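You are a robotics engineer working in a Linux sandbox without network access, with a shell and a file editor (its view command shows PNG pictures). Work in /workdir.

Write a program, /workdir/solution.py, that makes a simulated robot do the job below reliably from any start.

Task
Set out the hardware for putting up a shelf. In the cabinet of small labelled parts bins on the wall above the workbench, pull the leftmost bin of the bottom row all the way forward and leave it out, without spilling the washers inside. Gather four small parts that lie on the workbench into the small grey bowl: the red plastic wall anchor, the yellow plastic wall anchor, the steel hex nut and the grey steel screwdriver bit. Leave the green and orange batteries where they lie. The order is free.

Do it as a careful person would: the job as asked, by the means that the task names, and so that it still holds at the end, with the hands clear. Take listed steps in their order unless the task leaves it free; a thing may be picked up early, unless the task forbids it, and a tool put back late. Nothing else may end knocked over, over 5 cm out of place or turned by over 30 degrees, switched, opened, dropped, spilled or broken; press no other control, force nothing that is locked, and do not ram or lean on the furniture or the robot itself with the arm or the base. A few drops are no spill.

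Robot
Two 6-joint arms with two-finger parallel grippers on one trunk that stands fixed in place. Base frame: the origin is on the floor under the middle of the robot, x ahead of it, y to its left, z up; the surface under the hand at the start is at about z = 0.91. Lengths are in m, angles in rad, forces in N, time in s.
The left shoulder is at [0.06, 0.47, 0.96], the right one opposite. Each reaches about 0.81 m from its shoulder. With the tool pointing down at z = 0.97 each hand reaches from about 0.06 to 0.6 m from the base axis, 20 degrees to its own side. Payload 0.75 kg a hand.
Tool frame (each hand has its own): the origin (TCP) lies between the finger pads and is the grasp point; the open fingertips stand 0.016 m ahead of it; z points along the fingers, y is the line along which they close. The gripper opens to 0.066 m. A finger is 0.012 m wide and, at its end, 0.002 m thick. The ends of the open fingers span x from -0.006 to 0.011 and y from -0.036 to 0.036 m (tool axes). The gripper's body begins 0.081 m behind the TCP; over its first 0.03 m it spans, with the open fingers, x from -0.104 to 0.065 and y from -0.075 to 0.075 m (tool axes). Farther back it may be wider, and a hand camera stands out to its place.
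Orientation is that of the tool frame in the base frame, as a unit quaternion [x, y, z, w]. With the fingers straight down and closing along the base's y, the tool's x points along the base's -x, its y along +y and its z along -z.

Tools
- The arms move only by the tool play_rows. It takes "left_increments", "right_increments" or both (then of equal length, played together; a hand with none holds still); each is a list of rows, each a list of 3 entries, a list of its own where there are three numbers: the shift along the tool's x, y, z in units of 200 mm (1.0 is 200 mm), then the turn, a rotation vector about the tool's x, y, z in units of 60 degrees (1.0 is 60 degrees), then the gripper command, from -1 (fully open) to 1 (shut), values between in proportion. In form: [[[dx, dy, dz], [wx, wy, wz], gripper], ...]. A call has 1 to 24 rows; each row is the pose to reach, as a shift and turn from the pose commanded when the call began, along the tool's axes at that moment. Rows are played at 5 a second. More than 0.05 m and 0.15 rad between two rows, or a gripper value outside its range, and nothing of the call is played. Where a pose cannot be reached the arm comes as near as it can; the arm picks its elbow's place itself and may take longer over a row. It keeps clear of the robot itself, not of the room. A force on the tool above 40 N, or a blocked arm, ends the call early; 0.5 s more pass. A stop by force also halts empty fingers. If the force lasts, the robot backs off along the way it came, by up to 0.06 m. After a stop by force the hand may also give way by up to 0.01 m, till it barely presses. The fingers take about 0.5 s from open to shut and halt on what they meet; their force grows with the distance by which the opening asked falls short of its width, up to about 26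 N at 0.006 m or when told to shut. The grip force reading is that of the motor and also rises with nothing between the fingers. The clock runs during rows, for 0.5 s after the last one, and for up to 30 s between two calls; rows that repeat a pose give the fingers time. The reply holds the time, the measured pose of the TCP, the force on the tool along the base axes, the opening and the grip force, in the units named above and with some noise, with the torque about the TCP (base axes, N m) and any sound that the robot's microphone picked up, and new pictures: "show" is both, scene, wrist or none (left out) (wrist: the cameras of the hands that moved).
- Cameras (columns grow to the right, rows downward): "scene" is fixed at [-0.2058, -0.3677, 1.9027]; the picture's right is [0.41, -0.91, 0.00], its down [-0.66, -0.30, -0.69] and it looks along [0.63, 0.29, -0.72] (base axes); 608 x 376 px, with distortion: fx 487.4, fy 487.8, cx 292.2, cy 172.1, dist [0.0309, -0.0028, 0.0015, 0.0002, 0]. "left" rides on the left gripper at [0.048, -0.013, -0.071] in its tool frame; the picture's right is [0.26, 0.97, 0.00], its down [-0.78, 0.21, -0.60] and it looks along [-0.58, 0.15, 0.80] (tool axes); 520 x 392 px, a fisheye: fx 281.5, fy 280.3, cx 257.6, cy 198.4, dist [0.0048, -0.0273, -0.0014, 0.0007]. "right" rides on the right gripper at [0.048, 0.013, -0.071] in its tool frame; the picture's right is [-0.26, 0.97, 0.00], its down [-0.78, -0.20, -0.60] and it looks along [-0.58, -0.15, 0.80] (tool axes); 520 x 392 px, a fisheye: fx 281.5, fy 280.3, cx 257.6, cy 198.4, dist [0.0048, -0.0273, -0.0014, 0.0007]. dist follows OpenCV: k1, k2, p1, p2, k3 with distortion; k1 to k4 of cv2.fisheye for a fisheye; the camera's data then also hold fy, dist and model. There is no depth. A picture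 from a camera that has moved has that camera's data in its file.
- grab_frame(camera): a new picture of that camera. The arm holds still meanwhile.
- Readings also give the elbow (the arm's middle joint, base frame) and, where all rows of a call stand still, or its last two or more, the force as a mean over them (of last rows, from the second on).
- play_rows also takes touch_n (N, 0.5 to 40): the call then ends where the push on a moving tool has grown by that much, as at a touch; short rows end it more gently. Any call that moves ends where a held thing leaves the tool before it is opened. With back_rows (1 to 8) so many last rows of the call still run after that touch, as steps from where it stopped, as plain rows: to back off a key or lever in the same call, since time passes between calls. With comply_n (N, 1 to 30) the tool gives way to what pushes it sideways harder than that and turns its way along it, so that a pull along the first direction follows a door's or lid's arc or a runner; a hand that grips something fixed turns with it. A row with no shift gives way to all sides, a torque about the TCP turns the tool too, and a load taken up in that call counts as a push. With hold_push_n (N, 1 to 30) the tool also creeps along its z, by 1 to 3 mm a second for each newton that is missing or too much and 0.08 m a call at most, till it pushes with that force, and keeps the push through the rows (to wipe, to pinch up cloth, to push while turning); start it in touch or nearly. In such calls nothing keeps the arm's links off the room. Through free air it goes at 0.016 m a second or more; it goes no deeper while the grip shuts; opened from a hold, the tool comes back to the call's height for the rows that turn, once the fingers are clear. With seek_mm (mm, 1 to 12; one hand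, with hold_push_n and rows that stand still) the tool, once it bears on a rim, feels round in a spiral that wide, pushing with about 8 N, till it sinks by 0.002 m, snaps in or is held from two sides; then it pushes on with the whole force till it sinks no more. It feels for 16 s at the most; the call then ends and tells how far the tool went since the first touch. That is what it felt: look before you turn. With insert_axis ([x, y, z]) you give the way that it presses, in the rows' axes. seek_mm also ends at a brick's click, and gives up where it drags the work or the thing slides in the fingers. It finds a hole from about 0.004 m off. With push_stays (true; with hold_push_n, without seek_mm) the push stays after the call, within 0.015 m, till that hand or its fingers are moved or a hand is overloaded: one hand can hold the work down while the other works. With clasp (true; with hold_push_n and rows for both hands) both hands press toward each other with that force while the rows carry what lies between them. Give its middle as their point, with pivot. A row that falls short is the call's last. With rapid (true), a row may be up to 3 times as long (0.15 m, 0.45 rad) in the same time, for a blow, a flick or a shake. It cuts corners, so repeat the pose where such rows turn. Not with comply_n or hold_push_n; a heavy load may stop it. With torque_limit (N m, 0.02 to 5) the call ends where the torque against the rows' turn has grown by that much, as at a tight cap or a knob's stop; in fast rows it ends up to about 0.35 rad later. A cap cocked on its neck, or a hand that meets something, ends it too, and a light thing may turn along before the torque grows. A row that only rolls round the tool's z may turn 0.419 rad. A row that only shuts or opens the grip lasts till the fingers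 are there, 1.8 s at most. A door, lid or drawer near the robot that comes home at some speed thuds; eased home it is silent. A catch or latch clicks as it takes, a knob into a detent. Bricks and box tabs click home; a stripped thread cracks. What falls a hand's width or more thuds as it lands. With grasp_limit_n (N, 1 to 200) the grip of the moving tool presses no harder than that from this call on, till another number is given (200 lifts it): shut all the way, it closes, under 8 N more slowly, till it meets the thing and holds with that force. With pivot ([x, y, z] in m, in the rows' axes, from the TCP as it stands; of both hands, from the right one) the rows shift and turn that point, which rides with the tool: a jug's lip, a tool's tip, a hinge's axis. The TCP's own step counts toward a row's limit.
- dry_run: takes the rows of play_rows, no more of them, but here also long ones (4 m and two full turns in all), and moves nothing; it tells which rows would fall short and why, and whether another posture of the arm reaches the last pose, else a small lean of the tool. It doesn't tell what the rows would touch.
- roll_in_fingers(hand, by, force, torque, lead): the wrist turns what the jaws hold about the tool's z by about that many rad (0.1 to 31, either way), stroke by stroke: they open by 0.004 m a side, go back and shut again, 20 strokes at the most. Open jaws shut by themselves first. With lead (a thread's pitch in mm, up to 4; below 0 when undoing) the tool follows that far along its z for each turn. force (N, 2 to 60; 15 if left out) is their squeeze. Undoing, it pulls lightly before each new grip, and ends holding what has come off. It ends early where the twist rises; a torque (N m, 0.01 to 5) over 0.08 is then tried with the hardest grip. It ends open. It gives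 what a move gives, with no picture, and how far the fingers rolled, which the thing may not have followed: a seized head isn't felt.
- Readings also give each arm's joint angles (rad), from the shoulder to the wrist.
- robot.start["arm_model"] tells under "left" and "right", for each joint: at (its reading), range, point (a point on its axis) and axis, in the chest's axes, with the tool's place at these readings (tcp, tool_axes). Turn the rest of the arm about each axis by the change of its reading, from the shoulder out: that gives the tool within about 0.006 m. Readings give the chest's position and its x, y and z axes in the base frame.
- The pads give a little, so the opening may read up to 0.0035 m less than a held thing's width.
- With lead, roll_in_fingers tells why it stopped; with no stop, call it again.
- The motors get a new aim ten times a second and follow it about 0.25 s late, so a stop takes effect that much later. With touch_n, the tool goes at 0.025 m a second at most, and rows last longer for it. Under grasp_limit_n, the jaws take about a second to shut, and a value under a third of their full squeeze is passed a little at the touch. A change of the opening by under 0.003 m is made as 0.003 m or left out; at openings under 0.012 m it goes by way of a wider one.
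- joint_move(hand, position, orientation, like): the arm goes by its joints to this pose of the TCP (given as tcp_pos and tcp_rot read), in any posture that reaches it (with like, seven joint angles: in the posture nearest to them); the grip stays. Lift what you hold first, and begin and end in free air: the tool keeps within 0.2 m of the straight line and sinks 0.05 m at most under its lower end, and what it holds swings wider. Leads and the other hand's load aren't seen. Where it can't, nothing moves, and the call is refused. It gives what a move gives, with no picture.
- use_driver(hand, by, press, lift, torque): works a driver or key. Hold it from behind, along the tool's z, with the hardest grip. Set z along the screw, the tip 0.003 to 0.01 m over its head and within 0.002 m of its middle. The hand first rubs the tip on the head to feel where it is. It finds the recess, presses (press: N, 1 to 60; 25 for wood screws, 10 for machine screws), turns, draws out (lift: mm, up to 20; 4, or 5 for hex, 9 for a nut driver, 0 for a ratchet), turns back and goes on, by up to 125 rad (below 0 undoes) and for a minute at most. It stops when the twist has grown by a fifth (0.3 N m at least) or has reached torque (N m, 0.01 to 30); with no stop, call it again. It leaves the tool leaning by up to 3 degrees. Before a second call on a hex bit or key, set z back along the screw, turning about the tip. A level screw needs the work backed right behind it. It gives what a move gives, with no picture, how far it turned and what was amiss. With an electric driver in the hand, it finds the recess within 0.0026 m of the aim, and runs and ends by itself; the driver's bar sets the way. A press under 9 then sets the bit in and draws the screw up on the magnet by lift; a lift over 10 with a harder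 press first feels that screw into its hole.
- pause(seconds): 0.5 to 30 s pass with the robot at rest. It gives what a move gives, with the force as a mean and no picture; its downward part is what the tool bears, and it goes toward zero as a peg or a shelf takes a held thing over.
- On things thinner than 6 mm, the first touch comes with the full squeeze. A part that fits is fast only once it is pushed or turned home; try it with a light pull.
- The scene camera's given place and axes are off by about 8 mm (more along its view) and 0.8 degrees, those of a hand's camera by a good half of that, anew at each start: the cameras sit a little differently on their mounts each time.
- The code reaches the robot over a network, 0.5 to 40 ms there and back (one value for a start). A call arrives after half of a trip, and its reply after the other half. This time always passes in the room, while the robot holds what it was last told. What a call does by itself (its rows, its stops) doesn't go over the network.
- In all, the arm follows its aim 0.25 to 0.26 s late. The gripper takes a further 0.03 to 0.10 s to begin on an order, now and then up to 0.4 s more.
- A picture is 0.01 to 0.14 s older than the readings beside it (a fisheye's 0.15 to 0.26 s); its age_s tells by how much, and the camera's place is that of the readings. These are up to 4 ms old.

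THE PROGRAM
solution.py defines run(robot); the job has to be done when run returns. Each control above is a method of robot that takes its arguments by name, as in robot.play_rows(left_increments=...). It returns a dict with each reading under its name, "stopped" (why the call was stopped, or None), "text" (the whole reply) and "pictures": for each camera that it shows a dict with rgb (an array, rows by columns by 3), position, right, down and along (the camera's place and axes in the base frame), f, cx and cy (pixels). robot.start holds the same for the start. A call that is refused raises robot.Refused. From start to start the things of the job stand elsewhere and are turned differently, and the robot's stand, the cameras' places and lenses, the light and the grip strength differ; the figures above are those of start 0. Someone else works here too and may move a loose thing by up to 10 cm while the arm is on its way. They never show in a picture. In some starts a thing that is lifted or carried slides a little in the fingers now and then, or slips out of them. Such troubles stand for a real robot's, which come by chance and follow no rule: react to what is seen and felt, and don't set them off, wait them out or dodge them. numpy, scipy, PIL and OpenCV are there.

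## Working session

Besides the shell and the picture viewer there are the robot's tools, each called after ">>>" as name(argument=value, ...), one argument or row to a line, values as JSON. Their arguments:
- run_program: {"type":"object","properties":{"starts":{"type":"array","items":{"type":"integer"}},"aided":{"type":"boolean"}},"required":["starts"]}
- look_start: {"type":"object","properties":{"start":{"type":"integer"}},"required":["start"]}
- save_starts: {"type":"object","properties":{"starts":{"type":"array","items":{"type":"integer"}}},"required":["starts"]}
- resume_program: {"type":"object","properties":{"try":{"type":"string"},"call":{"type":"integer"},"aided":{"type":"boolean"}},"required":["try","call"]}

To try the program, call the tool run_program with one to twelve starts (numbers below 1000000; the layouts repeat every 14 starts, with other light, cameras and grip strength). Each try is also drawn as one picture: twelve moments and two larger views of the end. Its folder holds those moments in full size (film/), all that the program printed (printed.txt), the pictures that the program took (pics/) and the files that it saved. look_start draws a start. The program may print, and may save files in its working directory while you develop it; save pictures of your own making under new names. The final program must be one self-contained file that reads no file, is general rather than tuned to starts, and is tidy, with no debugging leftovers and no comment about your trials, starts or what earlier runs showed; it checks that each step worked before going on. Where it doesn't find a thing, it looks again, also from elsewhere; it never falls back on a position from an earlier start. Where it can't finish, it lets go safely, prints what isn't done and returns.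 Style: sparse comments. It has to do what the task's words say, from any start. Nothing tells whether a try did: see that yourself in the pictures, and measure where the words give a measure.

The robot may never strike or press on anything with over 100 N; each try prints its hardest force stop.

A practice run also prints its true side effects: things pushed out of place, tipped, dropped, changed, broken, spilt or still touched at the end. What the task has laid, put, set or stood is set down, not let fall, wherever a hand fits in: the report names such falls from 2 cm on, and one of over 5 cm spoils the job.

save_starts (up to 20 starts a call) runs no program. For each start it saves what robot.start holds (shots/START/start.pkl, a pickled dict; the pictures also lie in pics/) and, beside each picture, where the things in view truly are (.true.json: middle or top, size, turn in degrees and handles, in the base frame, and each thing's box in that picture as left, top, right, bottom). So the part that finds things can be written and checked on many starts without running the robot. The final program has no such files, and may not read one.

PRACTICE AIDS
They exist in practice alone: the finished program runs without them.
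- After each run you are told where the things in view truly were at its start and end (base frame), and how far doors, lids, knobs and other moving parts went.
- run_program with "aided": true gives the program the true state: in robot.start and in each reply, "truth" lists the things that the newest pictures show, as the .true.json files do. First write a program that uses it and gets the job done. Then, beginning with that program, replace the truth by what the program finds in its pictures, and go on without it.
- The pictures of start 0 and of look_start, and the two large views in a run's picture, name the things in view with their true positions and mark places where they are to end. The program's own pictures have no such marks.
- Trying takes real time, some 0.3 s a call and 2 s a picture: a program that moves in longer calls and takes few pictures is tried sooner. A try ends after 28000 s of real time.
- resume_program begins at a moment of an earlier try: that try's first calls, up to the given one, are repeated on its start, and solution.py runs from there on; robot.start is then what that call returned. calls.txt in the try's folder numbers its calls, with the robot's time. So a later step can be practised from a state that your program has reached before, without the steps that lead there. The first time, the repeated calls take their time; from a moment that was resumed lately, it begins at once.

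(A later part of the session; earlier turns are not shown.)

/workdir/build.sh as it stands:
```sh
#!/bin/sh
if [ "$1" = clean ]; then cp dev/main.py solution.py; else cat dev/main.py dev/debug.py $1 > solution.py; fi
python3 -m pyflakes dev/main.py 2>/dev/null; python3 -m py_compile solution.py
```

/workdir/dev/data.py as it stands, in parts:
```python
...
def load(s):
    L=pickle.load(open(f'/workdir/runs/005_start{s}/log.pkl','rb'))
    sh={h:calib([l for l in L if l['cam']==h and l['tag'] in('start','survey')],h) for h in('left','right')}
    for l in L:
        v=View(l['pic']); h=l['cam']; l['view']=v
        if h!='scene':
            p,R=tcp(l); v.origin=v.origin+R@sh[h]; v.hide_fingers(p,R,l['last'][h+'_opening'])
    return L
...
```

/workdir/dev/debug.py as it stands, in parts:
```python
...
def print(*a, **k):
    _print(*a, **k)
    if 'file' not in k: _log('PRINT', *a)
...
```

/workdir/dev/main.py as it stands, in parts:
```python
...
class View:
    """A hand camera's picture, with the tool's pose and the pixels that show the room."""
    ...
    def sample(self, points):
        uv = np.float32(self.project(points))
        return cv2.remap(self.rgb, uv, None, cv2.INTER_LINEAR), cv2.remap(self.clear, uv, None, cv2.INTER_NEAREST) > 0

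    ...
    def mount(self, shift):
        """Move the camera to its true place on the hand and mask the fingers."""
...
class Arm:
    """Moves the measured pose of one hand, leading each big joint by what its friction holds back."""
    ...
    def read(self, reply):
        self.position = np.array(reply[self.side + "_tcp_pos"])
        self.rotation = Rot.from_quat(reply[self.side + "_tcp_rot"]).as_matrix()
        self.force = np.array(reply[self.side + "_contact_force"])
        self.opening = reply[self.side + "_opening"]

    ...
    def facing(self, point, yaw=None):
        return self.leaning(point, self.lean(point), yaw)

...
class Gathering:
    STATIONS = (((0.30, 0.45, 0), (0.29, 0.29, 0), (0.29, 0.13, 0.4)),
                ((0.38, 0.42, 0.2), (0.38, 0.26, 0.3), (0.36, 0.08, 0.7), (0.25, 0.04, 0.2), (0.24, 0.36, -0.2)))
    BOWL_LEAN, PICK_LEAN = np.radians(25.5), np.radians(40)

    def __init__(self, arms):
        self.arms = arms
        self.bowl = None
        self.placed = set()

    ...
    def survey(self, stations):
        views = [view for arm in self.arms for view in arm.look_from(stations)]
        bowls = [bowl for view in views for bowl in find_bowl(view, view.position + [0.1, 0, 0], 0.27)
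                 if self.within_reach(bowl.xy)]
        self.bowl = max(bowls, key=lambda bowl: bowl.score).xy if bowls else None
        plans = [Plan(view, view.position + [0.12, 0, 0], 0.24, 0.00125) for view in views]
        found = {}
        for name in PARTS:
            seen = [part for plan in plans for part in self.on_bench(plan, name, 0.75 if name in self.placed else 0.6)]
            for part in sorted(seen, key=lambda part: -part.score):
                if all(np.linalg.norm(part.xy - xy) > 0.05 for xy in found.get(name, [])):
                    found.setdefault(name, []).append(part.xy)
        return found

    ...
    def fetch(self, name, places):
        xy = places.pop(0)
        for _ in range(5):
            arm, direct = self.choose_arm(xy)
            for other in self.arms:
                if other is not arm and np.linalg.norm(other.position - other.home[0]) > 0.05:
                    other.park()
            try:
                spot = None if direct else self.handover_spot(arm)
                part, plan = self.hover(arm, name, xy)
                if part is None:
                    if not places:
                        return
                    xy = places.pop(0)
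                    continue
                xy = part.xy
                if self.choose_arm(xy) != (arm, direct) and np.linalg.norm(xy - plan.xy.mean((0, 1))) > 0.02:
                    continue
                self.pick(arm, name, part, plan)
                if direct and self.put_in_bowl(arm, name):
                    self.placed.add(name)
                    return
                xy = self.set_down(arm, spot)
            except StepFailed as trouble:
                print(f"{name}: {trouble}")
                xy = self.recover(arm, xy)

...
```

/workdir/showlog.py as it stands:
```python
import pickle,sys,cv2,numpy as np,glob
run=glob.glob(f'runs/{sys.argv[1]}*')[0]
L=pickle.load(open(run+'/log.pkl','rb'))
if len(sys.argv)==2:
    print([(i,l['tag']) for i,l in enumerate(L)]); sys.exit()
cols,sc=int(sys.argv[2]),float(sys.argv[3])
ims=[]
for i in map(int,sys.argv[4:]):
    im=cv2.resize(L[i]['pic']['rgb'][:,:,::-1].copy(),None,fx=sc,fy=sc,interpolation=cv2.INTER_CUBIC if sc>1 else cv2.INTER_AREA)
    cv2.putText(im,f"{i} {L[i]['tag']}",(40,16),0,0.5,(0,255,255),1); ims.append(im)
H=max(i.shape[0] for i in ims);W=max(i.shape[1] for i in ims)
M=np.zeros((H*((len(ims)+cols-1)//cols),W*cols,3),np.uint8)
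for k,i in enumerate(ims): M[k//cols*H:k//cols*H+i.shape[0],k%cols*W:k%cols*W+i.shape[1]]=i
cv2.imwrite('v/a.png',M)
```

```bash
cd /workdir && cat > summ.py <<'EOF'
import sys, re, glob
for d in sorted(sum([glob.glob(f'runs/{a}*') for a in sys.argv[1:]], [])):
    try: L = open(d + '/log.txt').read().split('\n')
    except FileNotFoundError: continue
    print('==', d[5:]); name = ''; out = ''; last = None; worst = 0
    for l in L:
        m = re.match(r'\s+find_parts (\w+ \w+) (\S+) \[\s*(\S+)\s+(\S+)\s*\]', l)
        if m: name = m[1].split()[0][:3]; last = m; continue
        if 'PRINT' in l and 'Done: the four' not in l: out += '\n   ' + l[:110] + '\n'
        m = re.match(r'(\d+) (\w) (\S+) t(\d+) \[(.*?)\] e \[(.*?)\] L .*? lean (\d+) d(\d+) F \[(.*?)\] (\S+)(.*)', l)
        if not m: continue
        p = [float(x) for x in m[5].split()]; e = [float(x) for x in m[6].split()]
        if m[11].strip(): out += f'\n   {m[1]} {m[3]} {p} {m[11][:110]}\n'
        if m[3] == 'grip<pick' and float(m[10]) != 0 and float(m[10]) < 0.0225 or m[3] == 'grip<pick' and float(m[10]) == 0:
            out += f' | {m[1]} {m[2]} {name} {last[2]} z{p[2]:.0f} L{m[7]} d{m[8]} op{1000*float(m[10]):.1f}'
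        if m[3] == 'grip<put_in_bowl': out += f' put z{p[2]:.0f} L{m[7]}'
        if m[3] == 'grip<set_down': out += f' SET {p}'
        if m[3] == 'grip<take_tab': out += f' | tab {p} L{m[7]} op{1000*float(m[10]):.1f}'; x0 = p[0]
        if m[3] == 'draw' or m[3].startswith('draw'): dr = f' drawn {x0 - p[0]:.1f} F{m[9].split()[0]}'
        if m[3] == 'grip<let_go' and 'dr' in dir(): out += dr; del dr
    print(out)
EOF
python3 summ.py 010 | head -4 | cut -c1-400;  grep -v -E "PIC|find_bowl|fit_edges" runs/010_start13/log.txt | sed -e 's/<fetch//; s/put_in_bowl/put/' | cut -c1-125 | sed -n 79,135p
```

```text
== 010_start13
 | 31 r hex 0.82 z927 L4 d382 op20.5 put z938 L1 | 63 r scr 0.92 z928 L3 d432 op5.3 put z937 L1 | 97 l yel 0.91 z928 L3 d416 op6.8 SET [331.1, 17.9, 929.3] | 136 r yel 0.77 z927 L8 d559 op7.1 put z942 L1 | 205 r red 0.90 z928 L8 d557 op6.8 put z946 L1 | tab [736.5, -577.5, 1146.6] L79 op0.0
   PRINT bin: the tab is not between the fingers

80 l handover_spot t100 [ 331.    22.5 1068.6] e [  1.    2.5 -11.4] L [-1 -1  1] lean 11 d574 F [-25   0  -7] 0.066 
82 l hover t102 [ 343.1  202.1 1052.8] e [-1.1 -5.   2.8] L [ 1  1 -1] lean 1 d486 F [17 -1  4] 0.066 
    find_parts yellow anchor 0.99 [349.9 211.2] 37
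84 l pick t106 [ 353.3  215.6 1008.9] e [ 0.2  2.  -2.1] L [ 1 -1 -1] lean 1 d463 F [-1 -1  5] 0.0254 
85 l pick t108 [354.  214.4 979.1] e [0.9 0.8 3.1] L [-1 -1 -1] lean 0 d447 F [1 1 7] 0.0254 
    find_parts yellow anchor 1.00 [352.5 213.5] 37
87 l pick t109 [355.5 216.4 949.1] e [-0.1  0.5 -0.9] L [ 1 -1 -1] lean 0 d432 F [ 1 -1  7] 0.0254 
    find_parts yellow anchor 1.00 [352.7 215.1] 38
89 l pick t111 [355.2 217.  939.3] e [-0.7 -0.5 -0.7] L [ 1  0 -1] lean 1 d425 F [ 8 -1  7] 0.0254 
90 l pick t112 [355.6 216.8 934.3] e [-0.3 -0.7  0.3] L [ 1  0 -1] lean 1 d422 F [ 7 -1  8] 0.0254 
91 l lower<pick t113 [355.7 217.4 931.9] e [-0.1  0.1 -0.6] L [ 1  0 -1] lean 2 d419 F [9 0 7] 0.0254 
92 l lower<pick t113 [355.9 217.3 931.3] e [ 0.  -0.1  1.2] L [ 1  0 -1] lean 2 d419 F [8 1 7] 0.0254 
93 l lower<pick t114 [356.  218.4 927.6] e [ 0.1  1.  -1.9] L [ 1  0 -1] lean 2 d416 F [ 9 -2  7] 0.0254 
94 l lower<pick t115 [356.4 218.  927.2] e [0.5 0.3 1.4] L [-1  0 -1] lean 3 d415 F [ 9  1 13] 0.0257 
95 l lower<pick t116 [356.7 217.3 927.6] e [ 0.3 -0.7  0. ] L [-1  0  1] lean 3 d415 F [-4  0 -4] 0.0254 
    find_parts yellow anchor 0.91 [353.1 216.4] 38; 0.24 [350.8 214.6] 39
97 l grip<pick t118 [357.4 217.  928.3] e [ 1.  -1.   0.7] L [-1  0  1] lean 3 d416 F [-8 -1 -3] 0.0068 
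98 l rise<pick t120 [ 358.4  216.1 1012.1] e [ 1.  -0.9 -2.9] L [-1  1  1] lean 3 d457 F [  1   0 -10] 0.0068 
99 l set_down t123 [ 326.7   20.3 1010.1] e [-2.8  0.2 -4.9] L [-1 -1  1] lean 2 d575 F [-29   0  -5] 0.0068 
100 l set_down t125 [332.4  21.9 950. ] e [ 2.9  1.8 -0. ] L [ 1 -1 -1] lean 0 d559 F [ 5 -1  8] 0.0068 
101 l set_down t126 [327.4  19.7 937.8] e [-2.1 -0.4 -0.2] L [-1  0 -1] lean 0 d555 F [18  1  6] 0.0068 
102 l lower<set_down t127 [328.9  20.2 936.4] e [0.  0.2 0.4] L [ 1  0 -1] lean 0 d554 F [17 -1  6] 0.0068 
103 l lower<set_down t128 [330.   20.4 936.2] e [0.7 0.3 1.6] L [ 1  0 -1] lean 0 d554 F [14  0  6] 0.0068 
104 l lower<set_down t128 [330.1  19.9 933.8] e [ 0.4 -0.3 -0.6] L [-1  0 -1] lean 0 d553 F [15  0  5] 0.0068 
105 l lower<set_down t129 [329.   19.6 931.8] e [-0.7 -0.4 -0.2] L [-1  0 -1] lean 0 d552 F [18  0  5] 0.0068 
106 l lower<set_down t130 [329.6  19.8 931.3] e [ 0.2 -0.1  1.3] L [ 1  0 -1] lean 0 d552 F [15  0  6] 0.0068 
107 l lower<set_down t131 [329.4  20.4 928.6] e [-0.1  0.4 -0.9] L [ 1  0 -1] lean 0 d551 F [18 -1  6] 0.0068 
108 l lower<set_down t131 [329.4  20.4 928.6] e [-0.1  0.2  1.8] L [ 1  0 -1] lean 0 d551 F [4 0 3] 0.0068 
109 l lower<set_down t132 [330.4  19.2 928.2] e [ 0.9 -1.   1.4] L [ 1  0 -1] lean 0 d550 F [20  0 11] 0.0068 
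110 l lower<set_down t133 [330.9  18.7 928.4] e [ 0.5 -0.5 -0.2] L [1 0 1] lean 1 d550 F [-7 -1 -3] 0.0068 
111 l grip<set_down t134 [331.1  17.9 929.3] e [ 0.7 -1.3  0.7] L [1 0 1] lean 1 d550 F [-5 -1 -3] 0.0208 
112 l rise<set_down t137 [ 333.    17.9 1010.1] e [ 1.9  0.  -4.9] L [ 1 -1  1] lean 2 d579 F [-29   1  -5] 0.0208 
113 l rise<park t138 [ 331.4   21.9 1050.9] e [-1.6  4.   0.9] L [ 1  1 -1] lean 8 d576 F [25  0  3] 0.0208 
114 l park t142 [ 300.1  472.4 1153.5] e [-0.2  2.3 -4.3] L [1 1 1] lean 2 d461 F [-2 -1 -8] 0.0208 
115 r hover t147 [ 327.4   18.3 1035.4] e [  1.4  -3.7 -14.6] L [ 1 -1  1] lean 14 d574 F [-24   0  -5] 0.066 
    find_parts yellow anchor 1.00 [325.4  21.4] -32
117 r pick t151 [ 320.8   24.9 1013.8] e [-0.6  2.5  1.4] L [ 1 -1  1] lean 10 d581 F [-19  -1   0] 0.0254 
118 r pick t153 [322.8  20.7 975.7] e [ 1.4 -1.7 -1.7] L [-1 -1 -1] lean 6 d578 F [3 1 5] 0.0254 
    find_parts yellow anchor 0.94 [325.2  23.8] -33
120 r pick t155 [320.   25.6 950.3] e [-1.2  0.9 -1.1] L [ 1 -1 -1] lean 6 d570 F [2 0 6] 0.0254 
    find_parts yellow anchor 0.92 [326.   23.3] -33
122 r pick t157 [321.8  23.7 942. ] e [-0.2 -0.6  0.6] L [-1  0 -1] lean 6 d567 F [18  1  5] 0.0254 
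123 r pick t158 [322.5  24.8 939.7] e [0.5 0.5 4.3] L [-1  0 -1] lean 7 d566 F [11  0  4] 0.0254 
124 r lower<pick t159 [322.1  24.5 935.2] e [-0.1  0.1 -2.7] L [-1  0 -1] lean 7 d565 F [15  0  5] 0.0254 
125 r lower<pick t160 [321.8  23.6 931.6] e [-0.3 -0.7 -1.8] L [-1  0 -1] lean 6 d563 F [18  0  5] 0.0254 
126 r lower<pick t160 [321.9  23.3 929.7] e [-0.1 -0.8 -0.1] L [-1  0 -1] lean 6 d562 F [17  0  4] 0.0254 
127 r lower<pick t161 [322.2  23.9 928.8] e [ 0.2 -0.1  0.9] L [-1  0 -1] lean 7 d562 F [16  0  5] 0.0254 
128 r lower<pick t162 [322.4  24.6 928.3] e [0.3 0.4 1.3] L [-1  0 -1] lean 7 d562 F [9 0 3] 0.0254 
129 r lower<pick t162 [322.3  24.1 926.8] e [ 0.1 -0.3  0.3] L [-1  0 -1] lean 7 d560 F [21  0 11] 0.0254 
130 r lower<pick t163 [322.3  24.2 926.8] e [ 0.2 -0.   1.8] L [-1  0 -1] lean 7 d560 F [21 -1 11] 0.0254 
131 r lower<pick t164 [322.4  24.2 926.9] e [ 0.3 -0.1  1.9] L [-1  0 -1] lean 7 d560 F [13  0  9] 0.0257 
132 r lower<pick t165 [322.4  24.3 926.9] e [0.2 0.  1.8] L [-1  0 -1] lean 7 d560 F [15  0 11] 0.026 
133 r lower<pick t165 [322.4  24.3 926.9] e [0.2 0.  1.8] L [-1  0 -1] lean 7 d559 F [16  0 13] 0.026 
134 r lower<pick t166 [323.3  25.8 927.4] e [0.9 1.5 0.1] L [-1  0  1] lean 8 d559 F [-17   0  -5] 0.0254 
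    find_parts yellow anchor 0.77 [328.3  22.4] -32
136 r grip<pick t168 [323.6  26.6 927.4] e [1.2 2.3 0.1] L [-1  0  1] lean 8 d559 F [0 0 1] 0.0071 
137 r rise<pick t170 [ 321.6   27.5 1006.6] e [-2.   0.9 -8.4] L [-1  1  1] lean 11 d577 F [ 2 -1 -8] 0.0071 
```

```bash
cd /workdir && grep -n -E "red anchor|hover|survey" runs/010_start13/log.txt | grep -v "look_from<survey t\|park" | cut -c1-130 | head -40 | grep -v "PIC.*survey"; python3 showlog.py 010_start13 3 0.8 0 1 2 3 4 5
```

```text
28:15 r hover<fetch t26 [ 352.5 -283.8 1049. ] e [-5.  -3.7 -1. ] L [ 1 -1  1] lean 1 d454 F [-12   1  -5] 0.066 
29:16 PIC 6 hover<fetch 
65:46 r hover<fetch t58 [ 400.8 -272.3 1050.1] e [1.2 0.8 0.1] L [-1  1 -1] lean 0 d490 F [16  0  2] 0.0657 
66:47 PIC 12 hover<fetch 
108:82 l hover<fetch t102 [ 343.1  202.1 1052.8] e [-1.1 -5.   2.8] L [ 1  1 -1] lean 1 d486 F [17 -1  4] 0.066 
109:83 PIC 19 hover<fetch 
145:115 r hover<fetch t147 [ 327.4   18.3 1035.4] e [  1.4  -3.7 -14.6] L [ 1 -1  1] lean 14 d574 F [-24   0  -5] 0.066 
146:116 PIC 23 hover<fetch 
232:    find_parts red anchor 0.96 [368.6  -8.4] -4
233:    find_parts red anchor 0.91 [362.9 -14.7] -4
234:    find_parts red anchor 0.97 [369.5 -22. ] -4
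235:    find_parts red anchor 0.96 [364.8 -17.4] -4
236:189 r hover<fetch t252 [ 369.7  -21.8 1036.6] e [  0.2   0.2 -13.4] L [ 1 -1  1] lean 11 d577 F [-26  -1  -5] 0.066 
237:190 PIC 45 hover<fetch 
239:    find_parts red anchor 0.97 [371.4  -8.8] -4
243:    find_parts red anchor 0.96 [371.1 -11.4] -5
246:    find_parts red anchor 0.95 [372.4 -11.3] -5
256:    find_parts red anchor 0.90 [373.3 -11.3] -6
```

View /workdir/v/a.png

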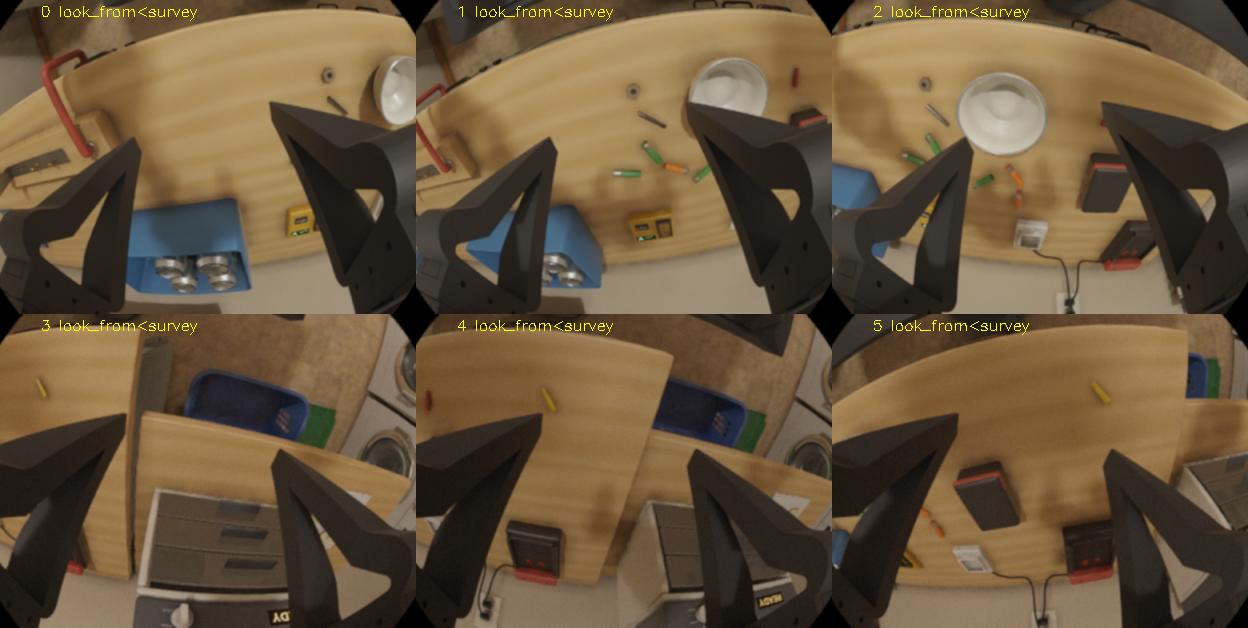

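```bash
cd /workdir && cat > t19.py <<'EOF'
import pickle, sys, types, numpy as np, cv2
sys.path.insert(0, 'dev')
import main as M
P = pickle.load(open('runs/010_start13/log.pkl', 'rb'))
d = pickle.load(open('shots/3/start.pkl', 'rb'))
arms = [M.Arm(types.SimpleNamespace(start=d), s) for s in ('right', 'left')]
def view(arm, x, y, yaw, z=1.14):
    p = P[0 if arm.side == 'right' else 3]; v = M.View(p['pic'], *p['pose']).mount(p['shift'])
    pt = np.array([x, y * arm.sign, z]); R = arm.facing(pt, -yaw * arm.sign); T = R @ v.rotation.T
    v.origin = pt + T @ (v.origin - v.position); v.axes = T @ v.axes; v.position = pt
    return v
xy = np.stack(np.mgrid[0.24:0.66:0.004, -0.5:0.5:0.004], -1)
def cover(v, half):
    ok = v.sample(np.dstack([xy, np.full(xy.shape[:2], 0.914)]))[1] & (np.abs(xy - v.position[:2] - [0.12, 0]).max(2) < half)
    return cv2.erode(np.uint8(ok), np.ones((11, 11), np.uint8))
def show(st, half):
    n = sum(cover(view(a, *s), half) for a in arms for s in st)
    print(st, 'blind %.3f' % (n[6:80, 20:-20] == 0).mean())
    for r in range(85, 5, -8): print('%.2f ' % xy[r, 0, 0] + ''.join(str(k) if k else '.' for k in n[r, ::-3]))
if __name__ == '__main__':
    show(M.Gathering.STATIONS[0], 0.24)
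    show(((0.30, 0.43, 0), (0.29, 0.31, 0), (0.29, 0.19, 0.1), (0.29, 0.08, 0.3)), 0.26)
    show(M.Gathering.STATIONS[1], 0.26)
EOF
python3 t19.py
```

```text
Traceback (most recent call last):
  File "/workdir/t19.py", line 21, in <module>
    show(M.Gathering.STATIONS[0], 0.24)
    ~~~~^^^^^^^^^^^^^^^^^^^^^^^^^^^^^^^
  File "/workdir/t19.py", line 17, in show
    n = sum(cover(view(a, *s), half) for a in arms for s in st)
  File "/workdir/t19.py", line 17, in <genexpr>
    n = sum(cover(view(a, *s), half) for a in arms for s in st)
                  ~~~~^^^^^^^
  File "/workdir/t19.py", line 8, in view
    p = P[0 if arm.side == 'right' else 3]; v = M.View(p['pic'], *p['pose']).mount(p['shift'])
                                                ~~~~~~~~~~~~~~~~~~~~~~~~~~~~~~~~~~^^^^^^^^^^^^
  File "/workdir/dev/main.py", line 128, in mount
    self.origin += self.rotation @ shift
                   ~~~~~~~~~~~~~~^~~~~~~
ValueError: matmul: Input operand 1 does not have enough dimensions (has 0, gufunc core with signature (n?,k),(k,m?)->(n?,m?) requires 1)
```

```bash
cd /workdir && sed -i "s/p = P\[0 if arm.side == 'right' else 3\]; v = M.View(p\['pic'\], \*p\['pose'\]).mount(p\['shift'\])/p = P[0 if arm.side == 'right' else 3]; v = M.View(p['pic'], *p['pose']).mount([q['shift'] for q in P if q['cam'] == arm.side][-1])/" t19.py && python3 t19.py
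```

```text
((0.3, 0.45, 0), (0.29, 0.29, 0), (0.29, 0.13, 0.4)) blind 0.073
0.58 2222222222221111111111111111111111122222222222222111111111..111111111111122222222222
0.55 1112222222221111111111111.11111111112222222222222111111111..111111111111112222222111
0.52 1111122222211111111111111.11111111111122222222221111111111...11111111111112222211111
0.48 111111222221111111111111..11111111111111222222111111111111...11111111111111222111111
0.45 111111122211121111111111..11111111111111112211111111111111....1111111221111221111111
0.42 11111111221112222221111...1111111111111111..11111111111111....1112222221111211111111
0.39 1111111122111222222222211111111111111111......11111111111111123322222221111211111111
0.36 211111112222233333333331111112222222111.......11222222222111123333333332222211111122
0.32 222222222222233333333332222222222222111.......11222222222222233333333332222222222222
0.29 222222222222233333333332222222222233222222222221222222222222233333333332222222222222
((0.3, 0.43, 0), (0.29, 0.31, 0), (0.29, 0.19, 0.1), (0.29, 0.08, 0.3)) blind 0.000
0.58 222222222222232222222222111112222333322222222222233332211111122222222222222222222222
0.55 222222222222222222222222111112222233222222222222223322111111112222222211222222222222
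0.52 111222222222211222222221111111222221222222222222222222111111112222222111122222222111
0.48 111122222222111122222211111111222211122222222222211221111111111222221111122222221111
0.45 111112222222111212222211111111222111111222222221111121111111111222122111112222111111
0.42 111111222221111223333211111111221111111122222111111112111111112233222111112221111111
0.39 111111222221111223333222232222221111111112222111211112222233332233222111112222111111
0.36 111111333333333444444433332333332222112223321211222223333343333444444333333333111112
0.32 222222333333333444444444443334444444334444444433444444433344444444444333333333222222
0.29 222222333333333444444444443334444444334444444433444444433344444444444333333333222222
((0.38, 0.42, 0.2), (0.38, 0.26, 0.3), (0.36, 0.08, 0.7), (0.25, 0.04, 0.2), (0.24, 0.36, -0.2)) blind 0.003
0.58 222222222222223432222222222224444333333444444333333335433222222222223222222222222222
0.55 222222222222223422222222222223344333444444444443333443432222222222222122222222222222
0.52 333222222222223222222222222221224444444444444444444433212222222222222112222222223333
0.48 333333332222232222222222222211111444444444444444444332111222222222222122222333333333
0.45 333333333333332222222222222211111234444444444444443211111122222222222123333333333333
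0.42 333333333333333223333333333211111124444444444444441111111333333333322233333333333333
0.39 333333333333333222232222222111223344555544445555542232221222222232222233333333333333
0.36 333333333333333222233333334223332333445544445554432233323443333332222233333333333333
0.32 2222222221111111...2233334444544333344443323444443334443344443332111.122222222233333
0.29 111111111111111111122222233334443333343322223334333344433332222221111111111111111111
```

```bash
cd /workdir && python3 - <<'EOF'
s = open('dev/main.py').read()
s = s.replace("STATIONS = (((0.30, 0.45, 0), (0.29, 0.29, 0), (0.29, 0.13, 0.4)),", "STATIONS = (((0.30, 0.43, 0), (0.29, 0.31, 0), (0.29, 0.19, 0.1), (0.29, 0.08, 0.3)),")
s = s.replace("view.position + [0.12, 0, 0], 0.24, 0.00125)", "view.position + [0.12, 0, 0], 0.26, 0.00125)")
open('dev/main.py', 'w').write(s)
EOF
./build.sh
```

```text
(no output)
```

>>> run_program(
  starts=[98,100,103,104,107,111],
)

```text
start 98: the program ran to its end; ended at 262 s after 200 calls; force stops 0; side effects: none; picture: runs/011_start98/film.png
truly, at the start (base frame, m): grommets drawer middle [0.826, -0.474, 1.146], slid to 0.0 (shut 0.0, open 0.09); wall anchor middle [0.274, 0.031, 0.914], turned 142.0 degrees; small bowl middle [0.381, -0.07, 0.937], turned -175.0 degrees; wall anchor middle [0.291, 0.177, 0.914], turned -153.0 degrees; hex nut middle [0.469, -0.23, 0.914], turned -4.0 degrees; driver bit middle [0.362, -0.185, 0.914], turned -83.0 degrees; dehydrator dial middle [0.528, 0.58, 1.12], turned to 0.0 degrees (shut 0.0, open 120.0); middle bracket screw head middle [0.38, -0.71, 0.97], turned to 0.0 degrees (shut 0.0, open 360.0); empty can middle [0.635, -0.51, 0.975], turned 30.0 degrees; empty can middle [0.635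, -0.42, 0.975], turned -110.0 degrees; AA battery middle [0.508, -0.231, 0.917], turned -16.0 degrees; AA battery middle [0.471, -0.18, 0.917], turned -66.0 degrees; top drying tray middle [0.642, 0.68, 1.029], slid to 0.0 (shut 0.0, open 0.2); recycling crate middle [0.68, -0.51, 0.97], turned -90.0 degrees; middle drying tray middle [0.642, 0.68, 0.967], slid to 0.0 (shut 0.0, open 0.2)
truly, at the end (base frame, m): grommets drawer middle [0.736, -0.474, 1.146], slid to 0.09 (shut 0.0, open 0.09); wall anchor middle [0.363, -0.066, 0.925], turned -40.0 degrees; small bowl middle [0.381, -0.07, 0.937], turned -175.0 degrees; wall anchor middle [0.389, -0.059, 0.925], turned -126.0 degrees; hex nut middle [0.383, -0.077, 0.921], turned 23.0 degrees; driver bit middle [0.373, -0.064, 0.92], turned -39.0 degrees; dehydrator dial middle [0.528, 0.58, 1.12], turned to 0.0 degrees (shut 0.0, open 120.0); middle bracket screw head middle [0.38, -0.71, 0.97], turned to 0.0 degrees (shut 0.0, open 360.0); empty can middle [0.635, -0.51, 0.975], turned 30.0 degrees; empty can middle [0.635, -0.42, 0.975], turned -110.0 degrees; AA battery middle [0.508, -0.231, 0.917], turned -16.0 degrees; AA battery middle [0.471, -0.18, 0.917], turned -66.0 degrees; top drying tray middle [0.642, 0.68, 1.029], slid to 0.0 (shut 0.0, open 0.2); recycling crate middle [0.68, -0.51, 0.97], turned -90.0 degrees; middle drying tray middle [0.642, 0.68, 0.967], slid to 0.0 (shut 0.0, open 0.2)
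truly, parts that move: grommets drawer slides from 0 (shut) to 90 (open) mm: 0 at the start, 0 to 90 on the way, 90 at the end; dehydrator dial turns from 0 (shut) to 120 (open) degrees: 0 at the start, 0 to 0 on the way, 0 at the end; middle bracket screw head turns from 0 (shut) to 360 (open) degrees: 0 at the start, 0 to 0 on the way, 0 at the end; top drying tray slides from 0 (shut) to 200 (open) mm: 0 at the start, 0 to 0 on the way, 0 at the end; middle drying tray slides from 0 (shut) to 200 (open) mm: 0 at the start, 0 to 0 on the way, 0 at the end; right bracket screw head turns from 0 (shut) to 360 (open) degrees: 0 at the start, 0 to 0 on the way, 0 at the end; test key slides from 0 (shut) to 2 (open) mm: -0 at the start, -0 to -0 on the way, -0 at the end; left bracket screw head turns from 0 (shut) to 360 (open) degrees: 0 at the start, 0 to 0 on the way, 0 at the end
Done: the four parts are in the bowl and the bin is out.

start 100: the program ran to its end; ended at 333 s after 242 calls; force stops 1, the hardest at 40 N; side effects: none; picture: runs/011_start100/film.png
truly, at the start (base frame, m): grommets drawer middle [0.826, -0.474, 1.146], slid to 0.0 (shut 0.0, open 0.09); wall anchor middle [0.274, 0.105, 0.914], turned 176.0 degrees; small bowl middle [0.369, -0.036, 0.937], turned -48.0 degrees; wall anchor middle [0.428, 0.236, 0.914], turned 12.0 degrees; hex nut middle [0.272, -0.419, 0.914], turned 149.0 degrees; driver bit middle [0.275, -0.317, 0.914], turned -9.0 degrees; dehydrator dial middle [0.528, 0.58, 1.12], turned to 0.0 degrees (shut 0.0, open 120.0); left bracket screw head middle [0.38, -0.65, 0.97], turned to 0.0 degrees (shut 0.0, open 360.0); middle bracket screw head middle [0.38, -0.71, 0.97], turned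 to 0.0 degrees (shut 0.0, open 360.0); empty can middle [0.635, -0.51, 0.975], turned 30.0 degrees; empty can middle [0.635, -0.42, 0.975], turned -110.0 degrees; AA battery middle [0.508, -0.231, 0.917], turned -16.0 degrees; AA battery middle [0.471, -0.18, 0.917], turned -66.0 degrees; top drying tray middle [0.642, 0.68, 1.029], slid to 0.0 (shut 0.0, open 0.2); recycling crate middle [0.68, -0.51, 0.97], turned -90.0 degrees; middle drying tray middle [0.642, 0.68, 0.967], slid to 0.0 (shut 0.0, open 0.2)
truly, at the end (base frame, m): grommets drawer middle [0.736, -0.474, 1.146], slid to 0.09 (shut 0.0, open 0.09); wall anchor middle [0.35, -0.043, 0.927], turned -154.0 degrees; small bowl middle [0.369, -0.036, 0.937], turned -48.0 degrees; wall anchor middle [0.369, -0.029, 0.928], turned 33.0 degrees; hex nut middle [0.379, -0.048, 0.921], turned -155.0 degrees; driver bit middle [0.36, -0.032, 0.92], turned -36.0 degrees; dehydrator dial middle [0.528, 0.58, 1.12], turned to 0.0 degrees (shut 0.0, open 120.0); left bracket screw head middle [0.38, -0.65, 0.97], turned to 0.0 degrees (shut 0.0, open 360.0); middle bracket screw head middle [0.38, -0.71, 0.97], turned to 0.0 degrees (shut 0.0, open 360.0); empty can middle [0.635, -0.51, 0.975], turned 30.0 degrees; empty can middle [0.635, -0.42, 0.975], turned -110.0 degrees; AA battery middle [0.508, -0.231, 0.917], turned -16.0 degrees; AA battery middle [0.471, -0.18, 0.917], turned -66.0 degrees; top drying tray middle [0.642, 0.68, 1.029], slid to 0.0 (shut 0.0, open 0.2); recycling crate middle [0.68, -0.51, 0.97], turned -90.0 degrees; middle drying tray middle [0.642, 0.68, 0.967], slid to 0.0 (shut 0.0, open 0.2)
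truly, parts that move: grommets drawer slides from 0 (shut) to 90 (open) mm: 0 at the start, 0 to 90 on the way, 90 at the end; dehydrator dial turns from 0 (shut) to 120 (open) degrees: 0 at the start, 0 to 0 on the way, 0 at the end; left bracket screw head turns from 0 (shut) to 360 (open) degrees: 0 at the start, 0 to 0 on the way, 0 at the end; middle bracket screw head turns from 0 (shut) to 360 (open) degrees: 0 at the start, 0 to 0 on the way, 0 at the end; top drying tray slides from 0 (shut) to 200 (open) mm: 0 at the start, 0 to 0 on the way, 0 at the end; middle drying tray slides from 0 (shut) to 200 (open) mm: 0 at the start, 0 to 0 on the way, 0 at the end; test key slides from 0 (shut) to 2 (open) mm: -0 at the start, -0 to -0 on the way, -0 at the end; workbench top drawer slides from 0 (shut) to 420 (open) mm: 0 at the start, 0 to 0 on the way, 0 at the end
Done: the four parts are in the bowl and the bin is out.

start 103: the program ran to its end; ended at 307 s after 246 calls; force stops 1, the hardest at 40 N; side effects: none; picture: runs/011_start103/film.png
truly, at the start (base frame, m): grommets drawer middle [0.826, -0.474, 1.146], slid to 0.0 (shut 0.0, open 0.09); wall anchor middle [0.278, 0.089, 0.914], turned -80.0 degrees; small bowl middle [0.36, -0.029, 0.937], turned 77.0 degrees; wall anchor middle [0.399, 0.227, 0.914], turned -8.0 degrees; hex nut middle [0.377, -0.24, 0.914], turned 119.0 degrees; driver bit middle [0.306, -0.235, 0.914], turned -103.0 degrees; dehydrator dial middle [0.528, 0.58, 1.12], turned to 0.0 degrees (shut 0.0, open 120.0); left bracket screw head middle [0.38, -0.65, 0.97], turned to 0.0 degrees (shut 0.0, open 360.0); middle bracket screw head middle [0.38, -0.71, 0.97], turned to 0.0 degrees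 (shut 0.0, open 360.0); right bracket screw head middle [0.38, -0.77, 0.954], turned to 0.0 degrees (shut 0.0, open 360.0); empty can middle [0.635, -0.51, 0.975], turned 30.0 degrees; empty can middle [0.635, -0.42, 0.975], turned -110.0 degrees; AA battery middle [0.508, -0.231, 0.917], turned -16.0 degrees; AA battery middle [0.471, -0.18, 0.917], turned -66.0 degrees; top drying tray middle [0.642, 0.68, 1.029], slid to 0.0 (shut 0.0, open 0.2); recycling crate middle [0.68, -0.51, 0.97], turned -90.0 degrees
truly, at the end (base frame, m): grommets drawer middle [0.736, -0.474, 1.146], slid to 0.09 (shut 0.0, open 0.09); wall anchor middle [0.352, -0.026, 0.927], turned -145.0 degrees; small bowl middle [0.36, -0.029, 0.937], turned 77.0 degrees; wall anchor middle [0.369, -0.021, 0.928], turned 33.0 degrees; hex nut middle [0.373, -0.035, 0.921], turned 145.0 degrees; driver bit middle [0.356, -0.024, 0.92], turned -33.0 degrees; dehydrator dial middle [0.528, 0.58, 1.12], turned to 0.0 degrees (shut 0.0, open 120.0); left bracket screw head middle [0.38, -0.65, 0.97], turned to 0.0 degrees (shut 0.0, open 360.0); middle bracket screw head middle [0.38, -0.71, 0.97], turned to 0.0 degrees (shut 0.0, open 360.0); right bracket screw head middle [0.38, -0.77, 0.954], turned to 0.0 degrees (shut 0.0, open 360.0); empty can middle [0.635, -0.51, 0.975], turned 30.0 degrees; empty can middle [0.635, -0.42, 0.975], turned -110.0 degrees; AA battery middle [0.508, -0.231, 0.917], turned -16.0 degrees; AA battery middle [0.471, -0.18, 0.917], turned -66.0 degrees; top drying tray middle [0.642, 0.68, 1.029], slid to 0.0 (shut 0.0, open 0.2); recycling crate middle [0.68, -0.51, 0.97], turned -90.0 degrees
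truly, parts that move: grommets drawer slides from 0 (shut) to 90 (open) mm: 0 at the start, 0 to 90 on the way, 90 at the end; dehydrator dial turns from 0 (shut) to 120 (open) degrees: 0 at the start, 0 to 0 on the way, 0 at the end; left bracket screw head turns from 0 (shut) to 360 (open) degrees: 0 at the start, 0 to 0 on the way, 0 at the end; middle bracket screw head turns from 0 (shut) to 360 (open) degrees: 0 at the start, 0 to 0 on the way, 0 at the end; right bracket screw head turns from 0 (shut) to 360 (open) degrees: 0 at the start, 0 to 0 on the way, 0 at the end; top drying tray slides from 0 (shut) to 200 (open) mm: 0 at the start, 0 to 0 on the way, 0 at the end; middle bracket screw slides from 0 (shut) to 16 (open) mm: 0 at the start, 0 to 0 on the way, 0 at the end; left bracket screw slides from 0 (shut) to 16 (open) mm: 0 at the start, 0 to 0 on the way, 0 at the end
hex nut: it has been turned
hex nut: it has been turned
Done: the four parts are in the bowl and the bin is out.

start 104: the program ran to its end; ended at 309 s after 237 calls; force stops 0; side effects: none; picture: runs/011_start104/film.png
truly, at the start (base frame, m): grommets drawer middle [0.826, -0.574, 1.146], slid to 0.0 (shut 0.0, open 0.09); wall anchor middle [0.402, 0.01, 0.914], turned -105.0 degrees; small bowl middle [0.364, -0.116, 0.937], turned -83.0 degrees; wall anchor middle [0.382, 0.101, 0.914], turned 137.0 degrees; hex nut middle [0.378, -0.43, 0.914], turned -85.0 degrees; driver bit middle [0.393, -0.218, 0.914], turned -99.0 degrees; dehydrator dial middle [0.528, 0.48, 1.12], turned to 0.0 degrees (shut 0.0, open 120.0); left bracket screw head middle [0.38, -0.75, 0.97], turned to 0.0 degrees (shut 0.0, open 360.0); AA battery middle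 [0.508, -0.331, 0.917], turned -16.0 degrees; AA battery middle [0.471, -0.28, 0.917], turned -66.0 degrees; top drying tray middle [0.642, 0.58, 1.029], slid to 0.0 (shut 0.0, open 0.2); empty can middle [0.635, -0.52, 0.975], turned -110.0 degrees; AA battery middle [0.519, -0.241, 0.917], turned 147.0 degrees; empty can middle [0.635, -0.61, 0.975], turned 30.0 degrees; middle drying tray middle [0.642, 0.58, 0.967], slid to 0.0 (shut 0.0, open 0.2); food dehydrator middle [0.685, 0.58, 1.01], turned -90.0 degrees
truly, at the end (base frame, m): grommets drawer middle [0.736, -0.574, 1.146], slid to 0.09 (shut 0.0, open 0.09); wall anchor middle [0.371, -0.125, 0.929], turned -44.0 degrees; small bowl middle [0.364, -0.116, 0.937], turned -83.0 degrees; wall anchor middle [0.358, -0.112, 0.925], turned -47.0 degrees; hex nut middle [0.367, -0.123, 0.921], turned -39.0 degrees; driver bit middle [0.354, -0.108, 0.92], turned -40.0 degrees; dehydrator dial middle [0.528, 0.48, 1.12], turned to 0.0 degrees (shut 0.0, open 120.0); left bracket screw head middle [0.38, -0.75, 0.97], turned to 0.0 degrees (shut 0.0, open 360.0); AA battery middle [0.508, -0.331, 0.917], turned -16.0 degrees; AA battery middle [0.471, -0.28, 0.917], turned -66.0 degrees; left bracket screw middle [0.38, -0.75, 0.96], slid to 0.0 (shut 0.0, open 0.016); top drying tray middle [0.642, 0.58, 1.029], slid to 0.0 (shut 0.0, open 0.2); empty can middle [0.635, -0.52, 0.975], turned -110.0 degrees; middle bracket screw head middle [0.38, -0.81, 0.97], turned to 0.0 degrees (shut 0.0, open 360.0); AA battery middle [0.519, -0.241, 0.917], turned 147.0 degrees; empty can middle [0.635, -0.61, 0.975], turned 30.0 degrees
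truly, parts that move: grommets drawer slides from 0 (shut) to 90 (open) mm: 0 at the start, 0 to 90 on the way, 90 at the end; dehydrator dial turns from 0 (shut) to 120 (open) degrees: 0 at the start, 0 to 0 on the way, 0 at the end; left bracket screw head turns from 0 (shut) to 360 (open) degrees: 0 at the start, 0 to 0 on the way, 0 at the end; top drying tray slides from 0 (shut) to 200 (open) mm: 0 at the start, 0 to 0 on the way, 0 at the end; middle drying tray slides from 0 (shut) to 200 (open) mm: 0 at the start, 0 to 0 on the way, 0 at the end; test key slides from 0 (shut) to 2 (open) mm: -0 at the start, -0 to -0 on the way, -0 at the end; workbench top drawer slides from 0 (shut) to 420 (open) mm: 0 at the start, 0 to 0 on the way, 0 at the end; left bracket screw slides from 0 (shut) to 16 (open) mm: 0 at the start, 0 to 0 on the way, 0 at the end
Done: the four parts are in the bowl and the bin is out.

start 107: the program ran to its end; ended at 263 s after 203 calls; force stops 0; side effects: none; picture: runs/011_start107/film.png
truly, at the start (base frame, m): grommets drawer middle [0.826, -0.474, 1.146], slid to 0.0 (shut 0.0, open 0.09); wall anchor middle [0.279, 0.046, 0.914], turned -48.0 degrees; small bowl middle [0.386, -0.022, 0.937], turned -22.0 degrees; wall anchor middle [0.273, 0.236, 0.914], turned 48.0 degrees; hex nut middle [0.281, -0.345, 0.914], turned 122.0 degrees; driver bit middle [0.429, -0.267, 0.914], turned 53.0 degrees; dehydrator dial middle [0.528, 0.58, 1.12], turned to 0.0 degrees (shut 0.0, open 120.0); left bracket screw head middle [0.38, -0.65, 0.97], turned to 0.0 degrees (shut 0.0, open 360.0); empty can middle [0.635, -0.51, 0.975], turned 30.0 degrees; empty can middle [0.635, -0.42, 0.975], turned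 -110.0 degrees; AA battery middle [0.508, -0.231, 0.917], turned -16.0 degrees; AA battery middle [0.471, -0.18, 0.917], turned -66.0 degrees; top drying tray middle [0.642, 0.68, 1.029], slid to 0.0 (shut 0.0, open 0.2); recycling crate middle [0.68, -0.51, 0.97], turned -90.0 degrees; middle drying tray middle [0.642, 0.68, 0.967], slid to 0.0 (shut 0.0, open 0.2)
truly, at the end (base frame, m): grommets drawer middle [0.736, -0.474, 1.146], slid to 0.09 (shut 0.0, open 0.09); wall anchor middle [0.375, -0.019, 0.926], turned 23.0 degrees; small bowl middle [0.386, -0.022, 0.937], turned -22.0 degrees; wall anchor middle [0.39, -0.015, 0.928], turned 32.0 degrees; hex nut middle [0.396, -0.036, 0.921], turned 143.0 degrees; driver bit middle [0.379, -0.022, 0.92], turned 143.0 degrees; dehydrator dial middle [0.528, 0.58, 1.12], turned to 0.0 degrees (shut 0.0, open 120.0); left bracket screw head middle [0.38, -0.65, 0.97], turned to 0.0 degrees (shut 0.0, open 360.0); middle bracket screw head middle [0.38, -0.71, 0.97], turned to 0.0 degrees (shut 0.0, open 360.0); empty can middle [0.635, -0.51, 0.975], turned 30.0 degrees; empty can middle [0.635, -0.42, 0.975], turned -110.0 degrees; AA battery middle [0.508, -0.231, 0.917], turned -16.0 degrees; AA battery middle [0.471, -0.18, 0.917], turned -66.0 degrees; top drying tray middle [0.642, 0.68, 1.029], slid to 0.0 (shut 0.0, open 0.2); recycling crate middle [0.68, -0.51, 0.97], turned -90.0 degrees; middle drying tray middle [0.642, 0.68, 0.967], slid to 0.0 (shut 0.0, open 0.2)
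truly, parts that move: grommets drawer slides from 0 (shut) to 90 (open) mm: 0 at the start, 0 to 90 on the way, 90 at the end; dehydrator dial turns from 0 (shut) to 120 (open) degrees: 0 at the start, 0 to 0 on the way, 0 at the end; left bracket screw head turns from 0 (shut) to 360 (open) degrees: 0 at the start, 0 to 0 on the way, 0 at the end; top drying tray slides from 0 (shut) to 200 (open) mm: 0 at the start, 0 to 0 on the way, 0 at the end; middle drying tray slides from 0 (shut) to 200 (open) mm: 0 at the start, 0 to 0 on the way, 0 at the end; middle bracket screw head turns from 0 (shut) to 360 (open) degrees: 0 at the start, 0 to 0 on the way, 0 at the end; test key slides from 0 (shut) to 2 (open) mm: -0 at the start, -0 to -0 on the way, -0 at the end; workbench top drawer slides from 0 (shut) to 420 (open) mm: 0 at the start, 0 to 0 on the way, 0 at the end
Done: the four parts are in the bowl and the bin is out.

start 111: the program ran to its end; ended at 314 s after 244 calls; force stops 0; side effects: none; picture: runs/011_start111/film.png
truly, at the start (base frame, m): grommets drawer middle [0.826, -0.574, 1.146], slid to 0.0 (shut 0.0, open 0.09); wall anchor middle [0.372, -0.007, 0.914], turned -94.0 degrees; small bowl middle [0.376, -0.16, 0.937], turned 167.0 degrees; wall anchor middle [0.353, 0.219, 0.914], turned -55.0 degrees; hex nut middle [0.357, -0.287, 0.914], turned 117.0 degrees; driver bit middle [0.411, -0.269, 0.914], turned 138.0 degrees; dehydrator dial middle [0.528, 0.48, 1.12], turned to 0.0 degrees (shut 0.0, open 120.0); left bracket screw head middle [0.38, -0.75, 0.97], turned to 0.0 degrees (shut 0.0, open 360.0); AA battery middle [0.508, -0.331, 0.917], turned -16.0 degrees; top drying tray middle [0.642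, 0.58, 1.029], slid to 0.0 (shut 0.0, open 0.2); empty can middle [0.635, -0.52, 0.975], turned -110.0 degrees; middle bracket screw head middle [0.38, -0.81, 0.97], turned to 0.0 degrees (shut 0.0, open 360.0); middle drying tray middle [0.642, 0.58, 0.967], slid to 0.0 (shut 0.0, open 0.2); empty can middle [0.635, -0.61, 0.975], turned 30.0 degrees; food dehydrator middle [0.685, 0.58, 1.01], turned -90.0 degrees; bottom drying tray middle [0.642, 0.58, 0.905], slid to 0.0 (shut 0.0, open 0.2)
truly, at the end (base frame, m): grommets drawer middle [0.736, -0.574, 1.146], slid to 0.09 (shut 0.0, open 0.09); wall anchor middle [0.379, -0.167, 0.929], turned -49.0 degrees; small bowl middle [0.376, -0.16, 0.937], turned 167.0 degrees; wall anchor middle [0.371, -0.156, 0.925], turned 135.0 degrees; hex nut middle [0.379, -0.169, 0.921], turned 137.0 degrees; driver bit middle [0.365, -0.154, 0.92], turned 136.0 degrees; dehydrator dial middle [0.528, 0.48, 1.12], turned to 0.0 degrees (shut 0.0, open 120.0); left bracket screw head middle [0.38, -0.75, 0.97], turned to 0.0 degrees (shut 0.0, open 360.0); AA battery middle [0.508, -0.331, 0.917], turned -16.0 degrees; AA battery middle [0.471, -0.28, 0.917], turned -66.0 degrees; top drying tray middle [0.642, 0.58, 1.029], slid to 0.0 (shut 0.0, open 0.2); empty can middle [0.635, -0.52, 0.975], turned -110.0 degrees; middle bracket screw head middle [0.38, -0.81, 0.97], turned to 0.0 degrees (shut 0.0, open 360.0); empty can middle [0.635, -0.61, 0.975], turned 30.0 degrees; middle drying tray middle [0.642, 0.58, 0.967], slid to 0.0 (shut 0.0, open 0.2); food dehydrator middle [0.685, 0.58, 1.01], turned -90.0 degrees
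truly, parts that move: grommets drawer slides from 0 (shut) to 90 (open) mm: 0 at the start, 0 to 90 on the way, 90 at the end; dehydrator dial turns from 0 (shut) to 120 (open) degrees: 0 at the start, 0 to 0 on the way, 0 at the end; left bracket screw head turns from 0 (shut) to 360 (open) degrees: 0 at the start, 0 to 0 on the way, 0 at the end; top drying tray slides from 0 (shut) to 200 (open) mm: 0 at the start, 0 to 0 on the way, 0 at the end; middle bracket screw head turns from 0 (shut) to 360 (open) degrees: 0 at the start, 0 to 0 on the way, 0 at the end; middle drying tray slides from 0 (shut) to 200 (open) mm: 0 at the start, 0 to 0 on the way, 0 at the end; bottom drying tray slides from 0 (shut) to 200 (open) mm: 0 at the start, 0 to 0 on the way, 0 at the end; test key slides from 0 (shut) to 2 (open) mm: -0 at the start, -0 to -0 on the way, -0 at the end
Done: the four parts are in the bowl and the bin is out.
```

```bash
cd /workdir; python3 summ.py 011 | cut -c1-420; grep -B1 -A0 "has been turned" runs/011_start103/log.txt | cut -c1-150;  grep "hex nut" runs/011_start103/log.txt | cut -c1-100 | head -20
```

```text
== 011_start100
 | 35 r hex 0.80 z927 L4 d271 op20.4 put z938 L2 | 67 r scr 0.92 z928 L3 d305 op5.0 put z941 L2 | 101 l red 0.67 z928 L3 d449 op6.7 put z946 L16 | 171 l yel 0.74 z928 L3 d461 op6.2 put z944 L16
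   193 look_from<survey [309.9, -74.4, 1140.1]  STOP stopped in row 11 (right hand): the force on the tool passed its limit at 40 N (the readings are from af
 | tab [750.2, -476.7, 1147.4] L74 op27.4 drawn 90.3 F28
== 011_start103

   PRINT hex nut: it has been turned

   PRINT hex nut: it has been turned
 | 75 r hex 0.79 z926 L3 d419 op20.6 put z939 L3 | 107 r scr 0.94 z926 L4 d366 op5.2 put z940 L5 | 144 l red 0.77 z926 L4 d466 op6.8 put z944 L17 | 178 l yel 0.82 z926 L3 d445 op6.6 put z946 L15 | tab [753.7, -466.8, 1144.7] L71 op27.6
   242 draw<try_from [661.8, -466.3, 1144.7]  STOP stopped in row 1 (right hand): the force on the tool passed its limit at 40 N (the readings are from aft
 drawn 91.9 F8
== 011_start104
 | 35 r hex 0.83 z927 L4 d356 op20.4 put z939 L1 | 66 r scr 0.96 z928 L4 d442 op5.1 put z942 L1 | 97 r red 0.86 z929 L17 d560 op6.3 put z948 L1 | 135 l yel 0.65 z926 L2 d509 op6.6 SET [322.8, -2.7, 926.2] | 171 r yel 0.93 z927 L1 d549 op7.5 put z948 L1 | tab [749.7, -576.4, 1149.4] L79 op27.3 drawn 89.9 F29
== 011_start107
 | 36 r hex 0.75 z927 L5 d296 op20.8 put z937 L8 | 67 r scr 0.90 z928 L3 d446 op5.1 put z943 L7 | 104 l red 0.62 z928 L2 d507 op6.1 put z944 L17 | 137 l yel 0.84 z927 L4 d352 op7.0 put z944 L16 | tab [748.8, -473.3, 1148.4] L74 op27.5 drawn 90.8 F36
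== 011_start111
 | 35 r hex 0.82 z927 L4 d378 op20.7 put z937 L2 | 67 r scr 0.87 z928 L3 d432 op5.1 put z941 L1 | 102 r red 0.82 z927 L8 d559 op6.6 put z945 L2 | 137 l yel 0.85 z928 L3 d415 op7.4 SET [327.1, -4.6, 928.9] | 176 r yel 0.71 z926 L5 d555 op7.0 put z945 L2 | tab [749.7, -577.9, 1150.6] L79 op26.9 drawn 89.6 F27
== 011_start98
 | 36 r hex 0.79 z926 L1 d505 op20.7 put z937 L0 | 69 r scr 0.93 z926 L2 d445 op5.1 put z940 L0 | 103 l red 0.55 z927 L3 d514 op7.8 put z945 L23 | 134 l yel 0.92 z928 L4 d405 op7.0 put z947 L25 | tab [746.0, -476.1, 1153.3] L76 op27.3 drawn 91.0 F32
    find_parts hex nut 0.79 [ 381.9 -244.7] 9
PRINT hex nut: it has been turned
--
    find_parts hex nut 0.77 [ 382.1 -244.1] 2
PRINT hex nut: it has been turned
    find_parts hex nut 0.92 [ 372.3 -261.5] 25
    find_parts hex nut 0.96 [ 380.5 -260.1] 28
    find_parts hex nut 0.99 [ 388.  -260.1] -30
    find_parts hex nut 1.00 [ 391.3 -263.7] 25
    find_parts hex nut 1.00 [ 382.9 -251.7] 28
    find_parts hex nut 1.00 [ 382.1 -248.9] 30
    find_parts hex nut 0.96 [ 382.  -247.3] -29
    find_parts hex nut 0.79 [ 381.9 -244.7] 9
PRINT hex nut: it has been turned
    find_parts hex nut 1.00 [ 383.1 -253. ] 28
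    find_parts hex nut 1.00 [ 382.2 -248.7] -29
    find_parts hex nut 0.97 [ 382.2 -247.2] -29
    find_parts hex nut 0.77 [ 382.1 -244.1] 2
PRINT hex nut: it has been turned
    find_parts hex nut 1.00 [ 383.  -252.7] 29
    find_parts hex nut 1.00 [ 381.9 -248.8] -29
    find_parts hex nut 0.97 [ 382.2 -247.2] -29
    find_parts hex nut 0.79 [ 381.6 -244.5] 25
```

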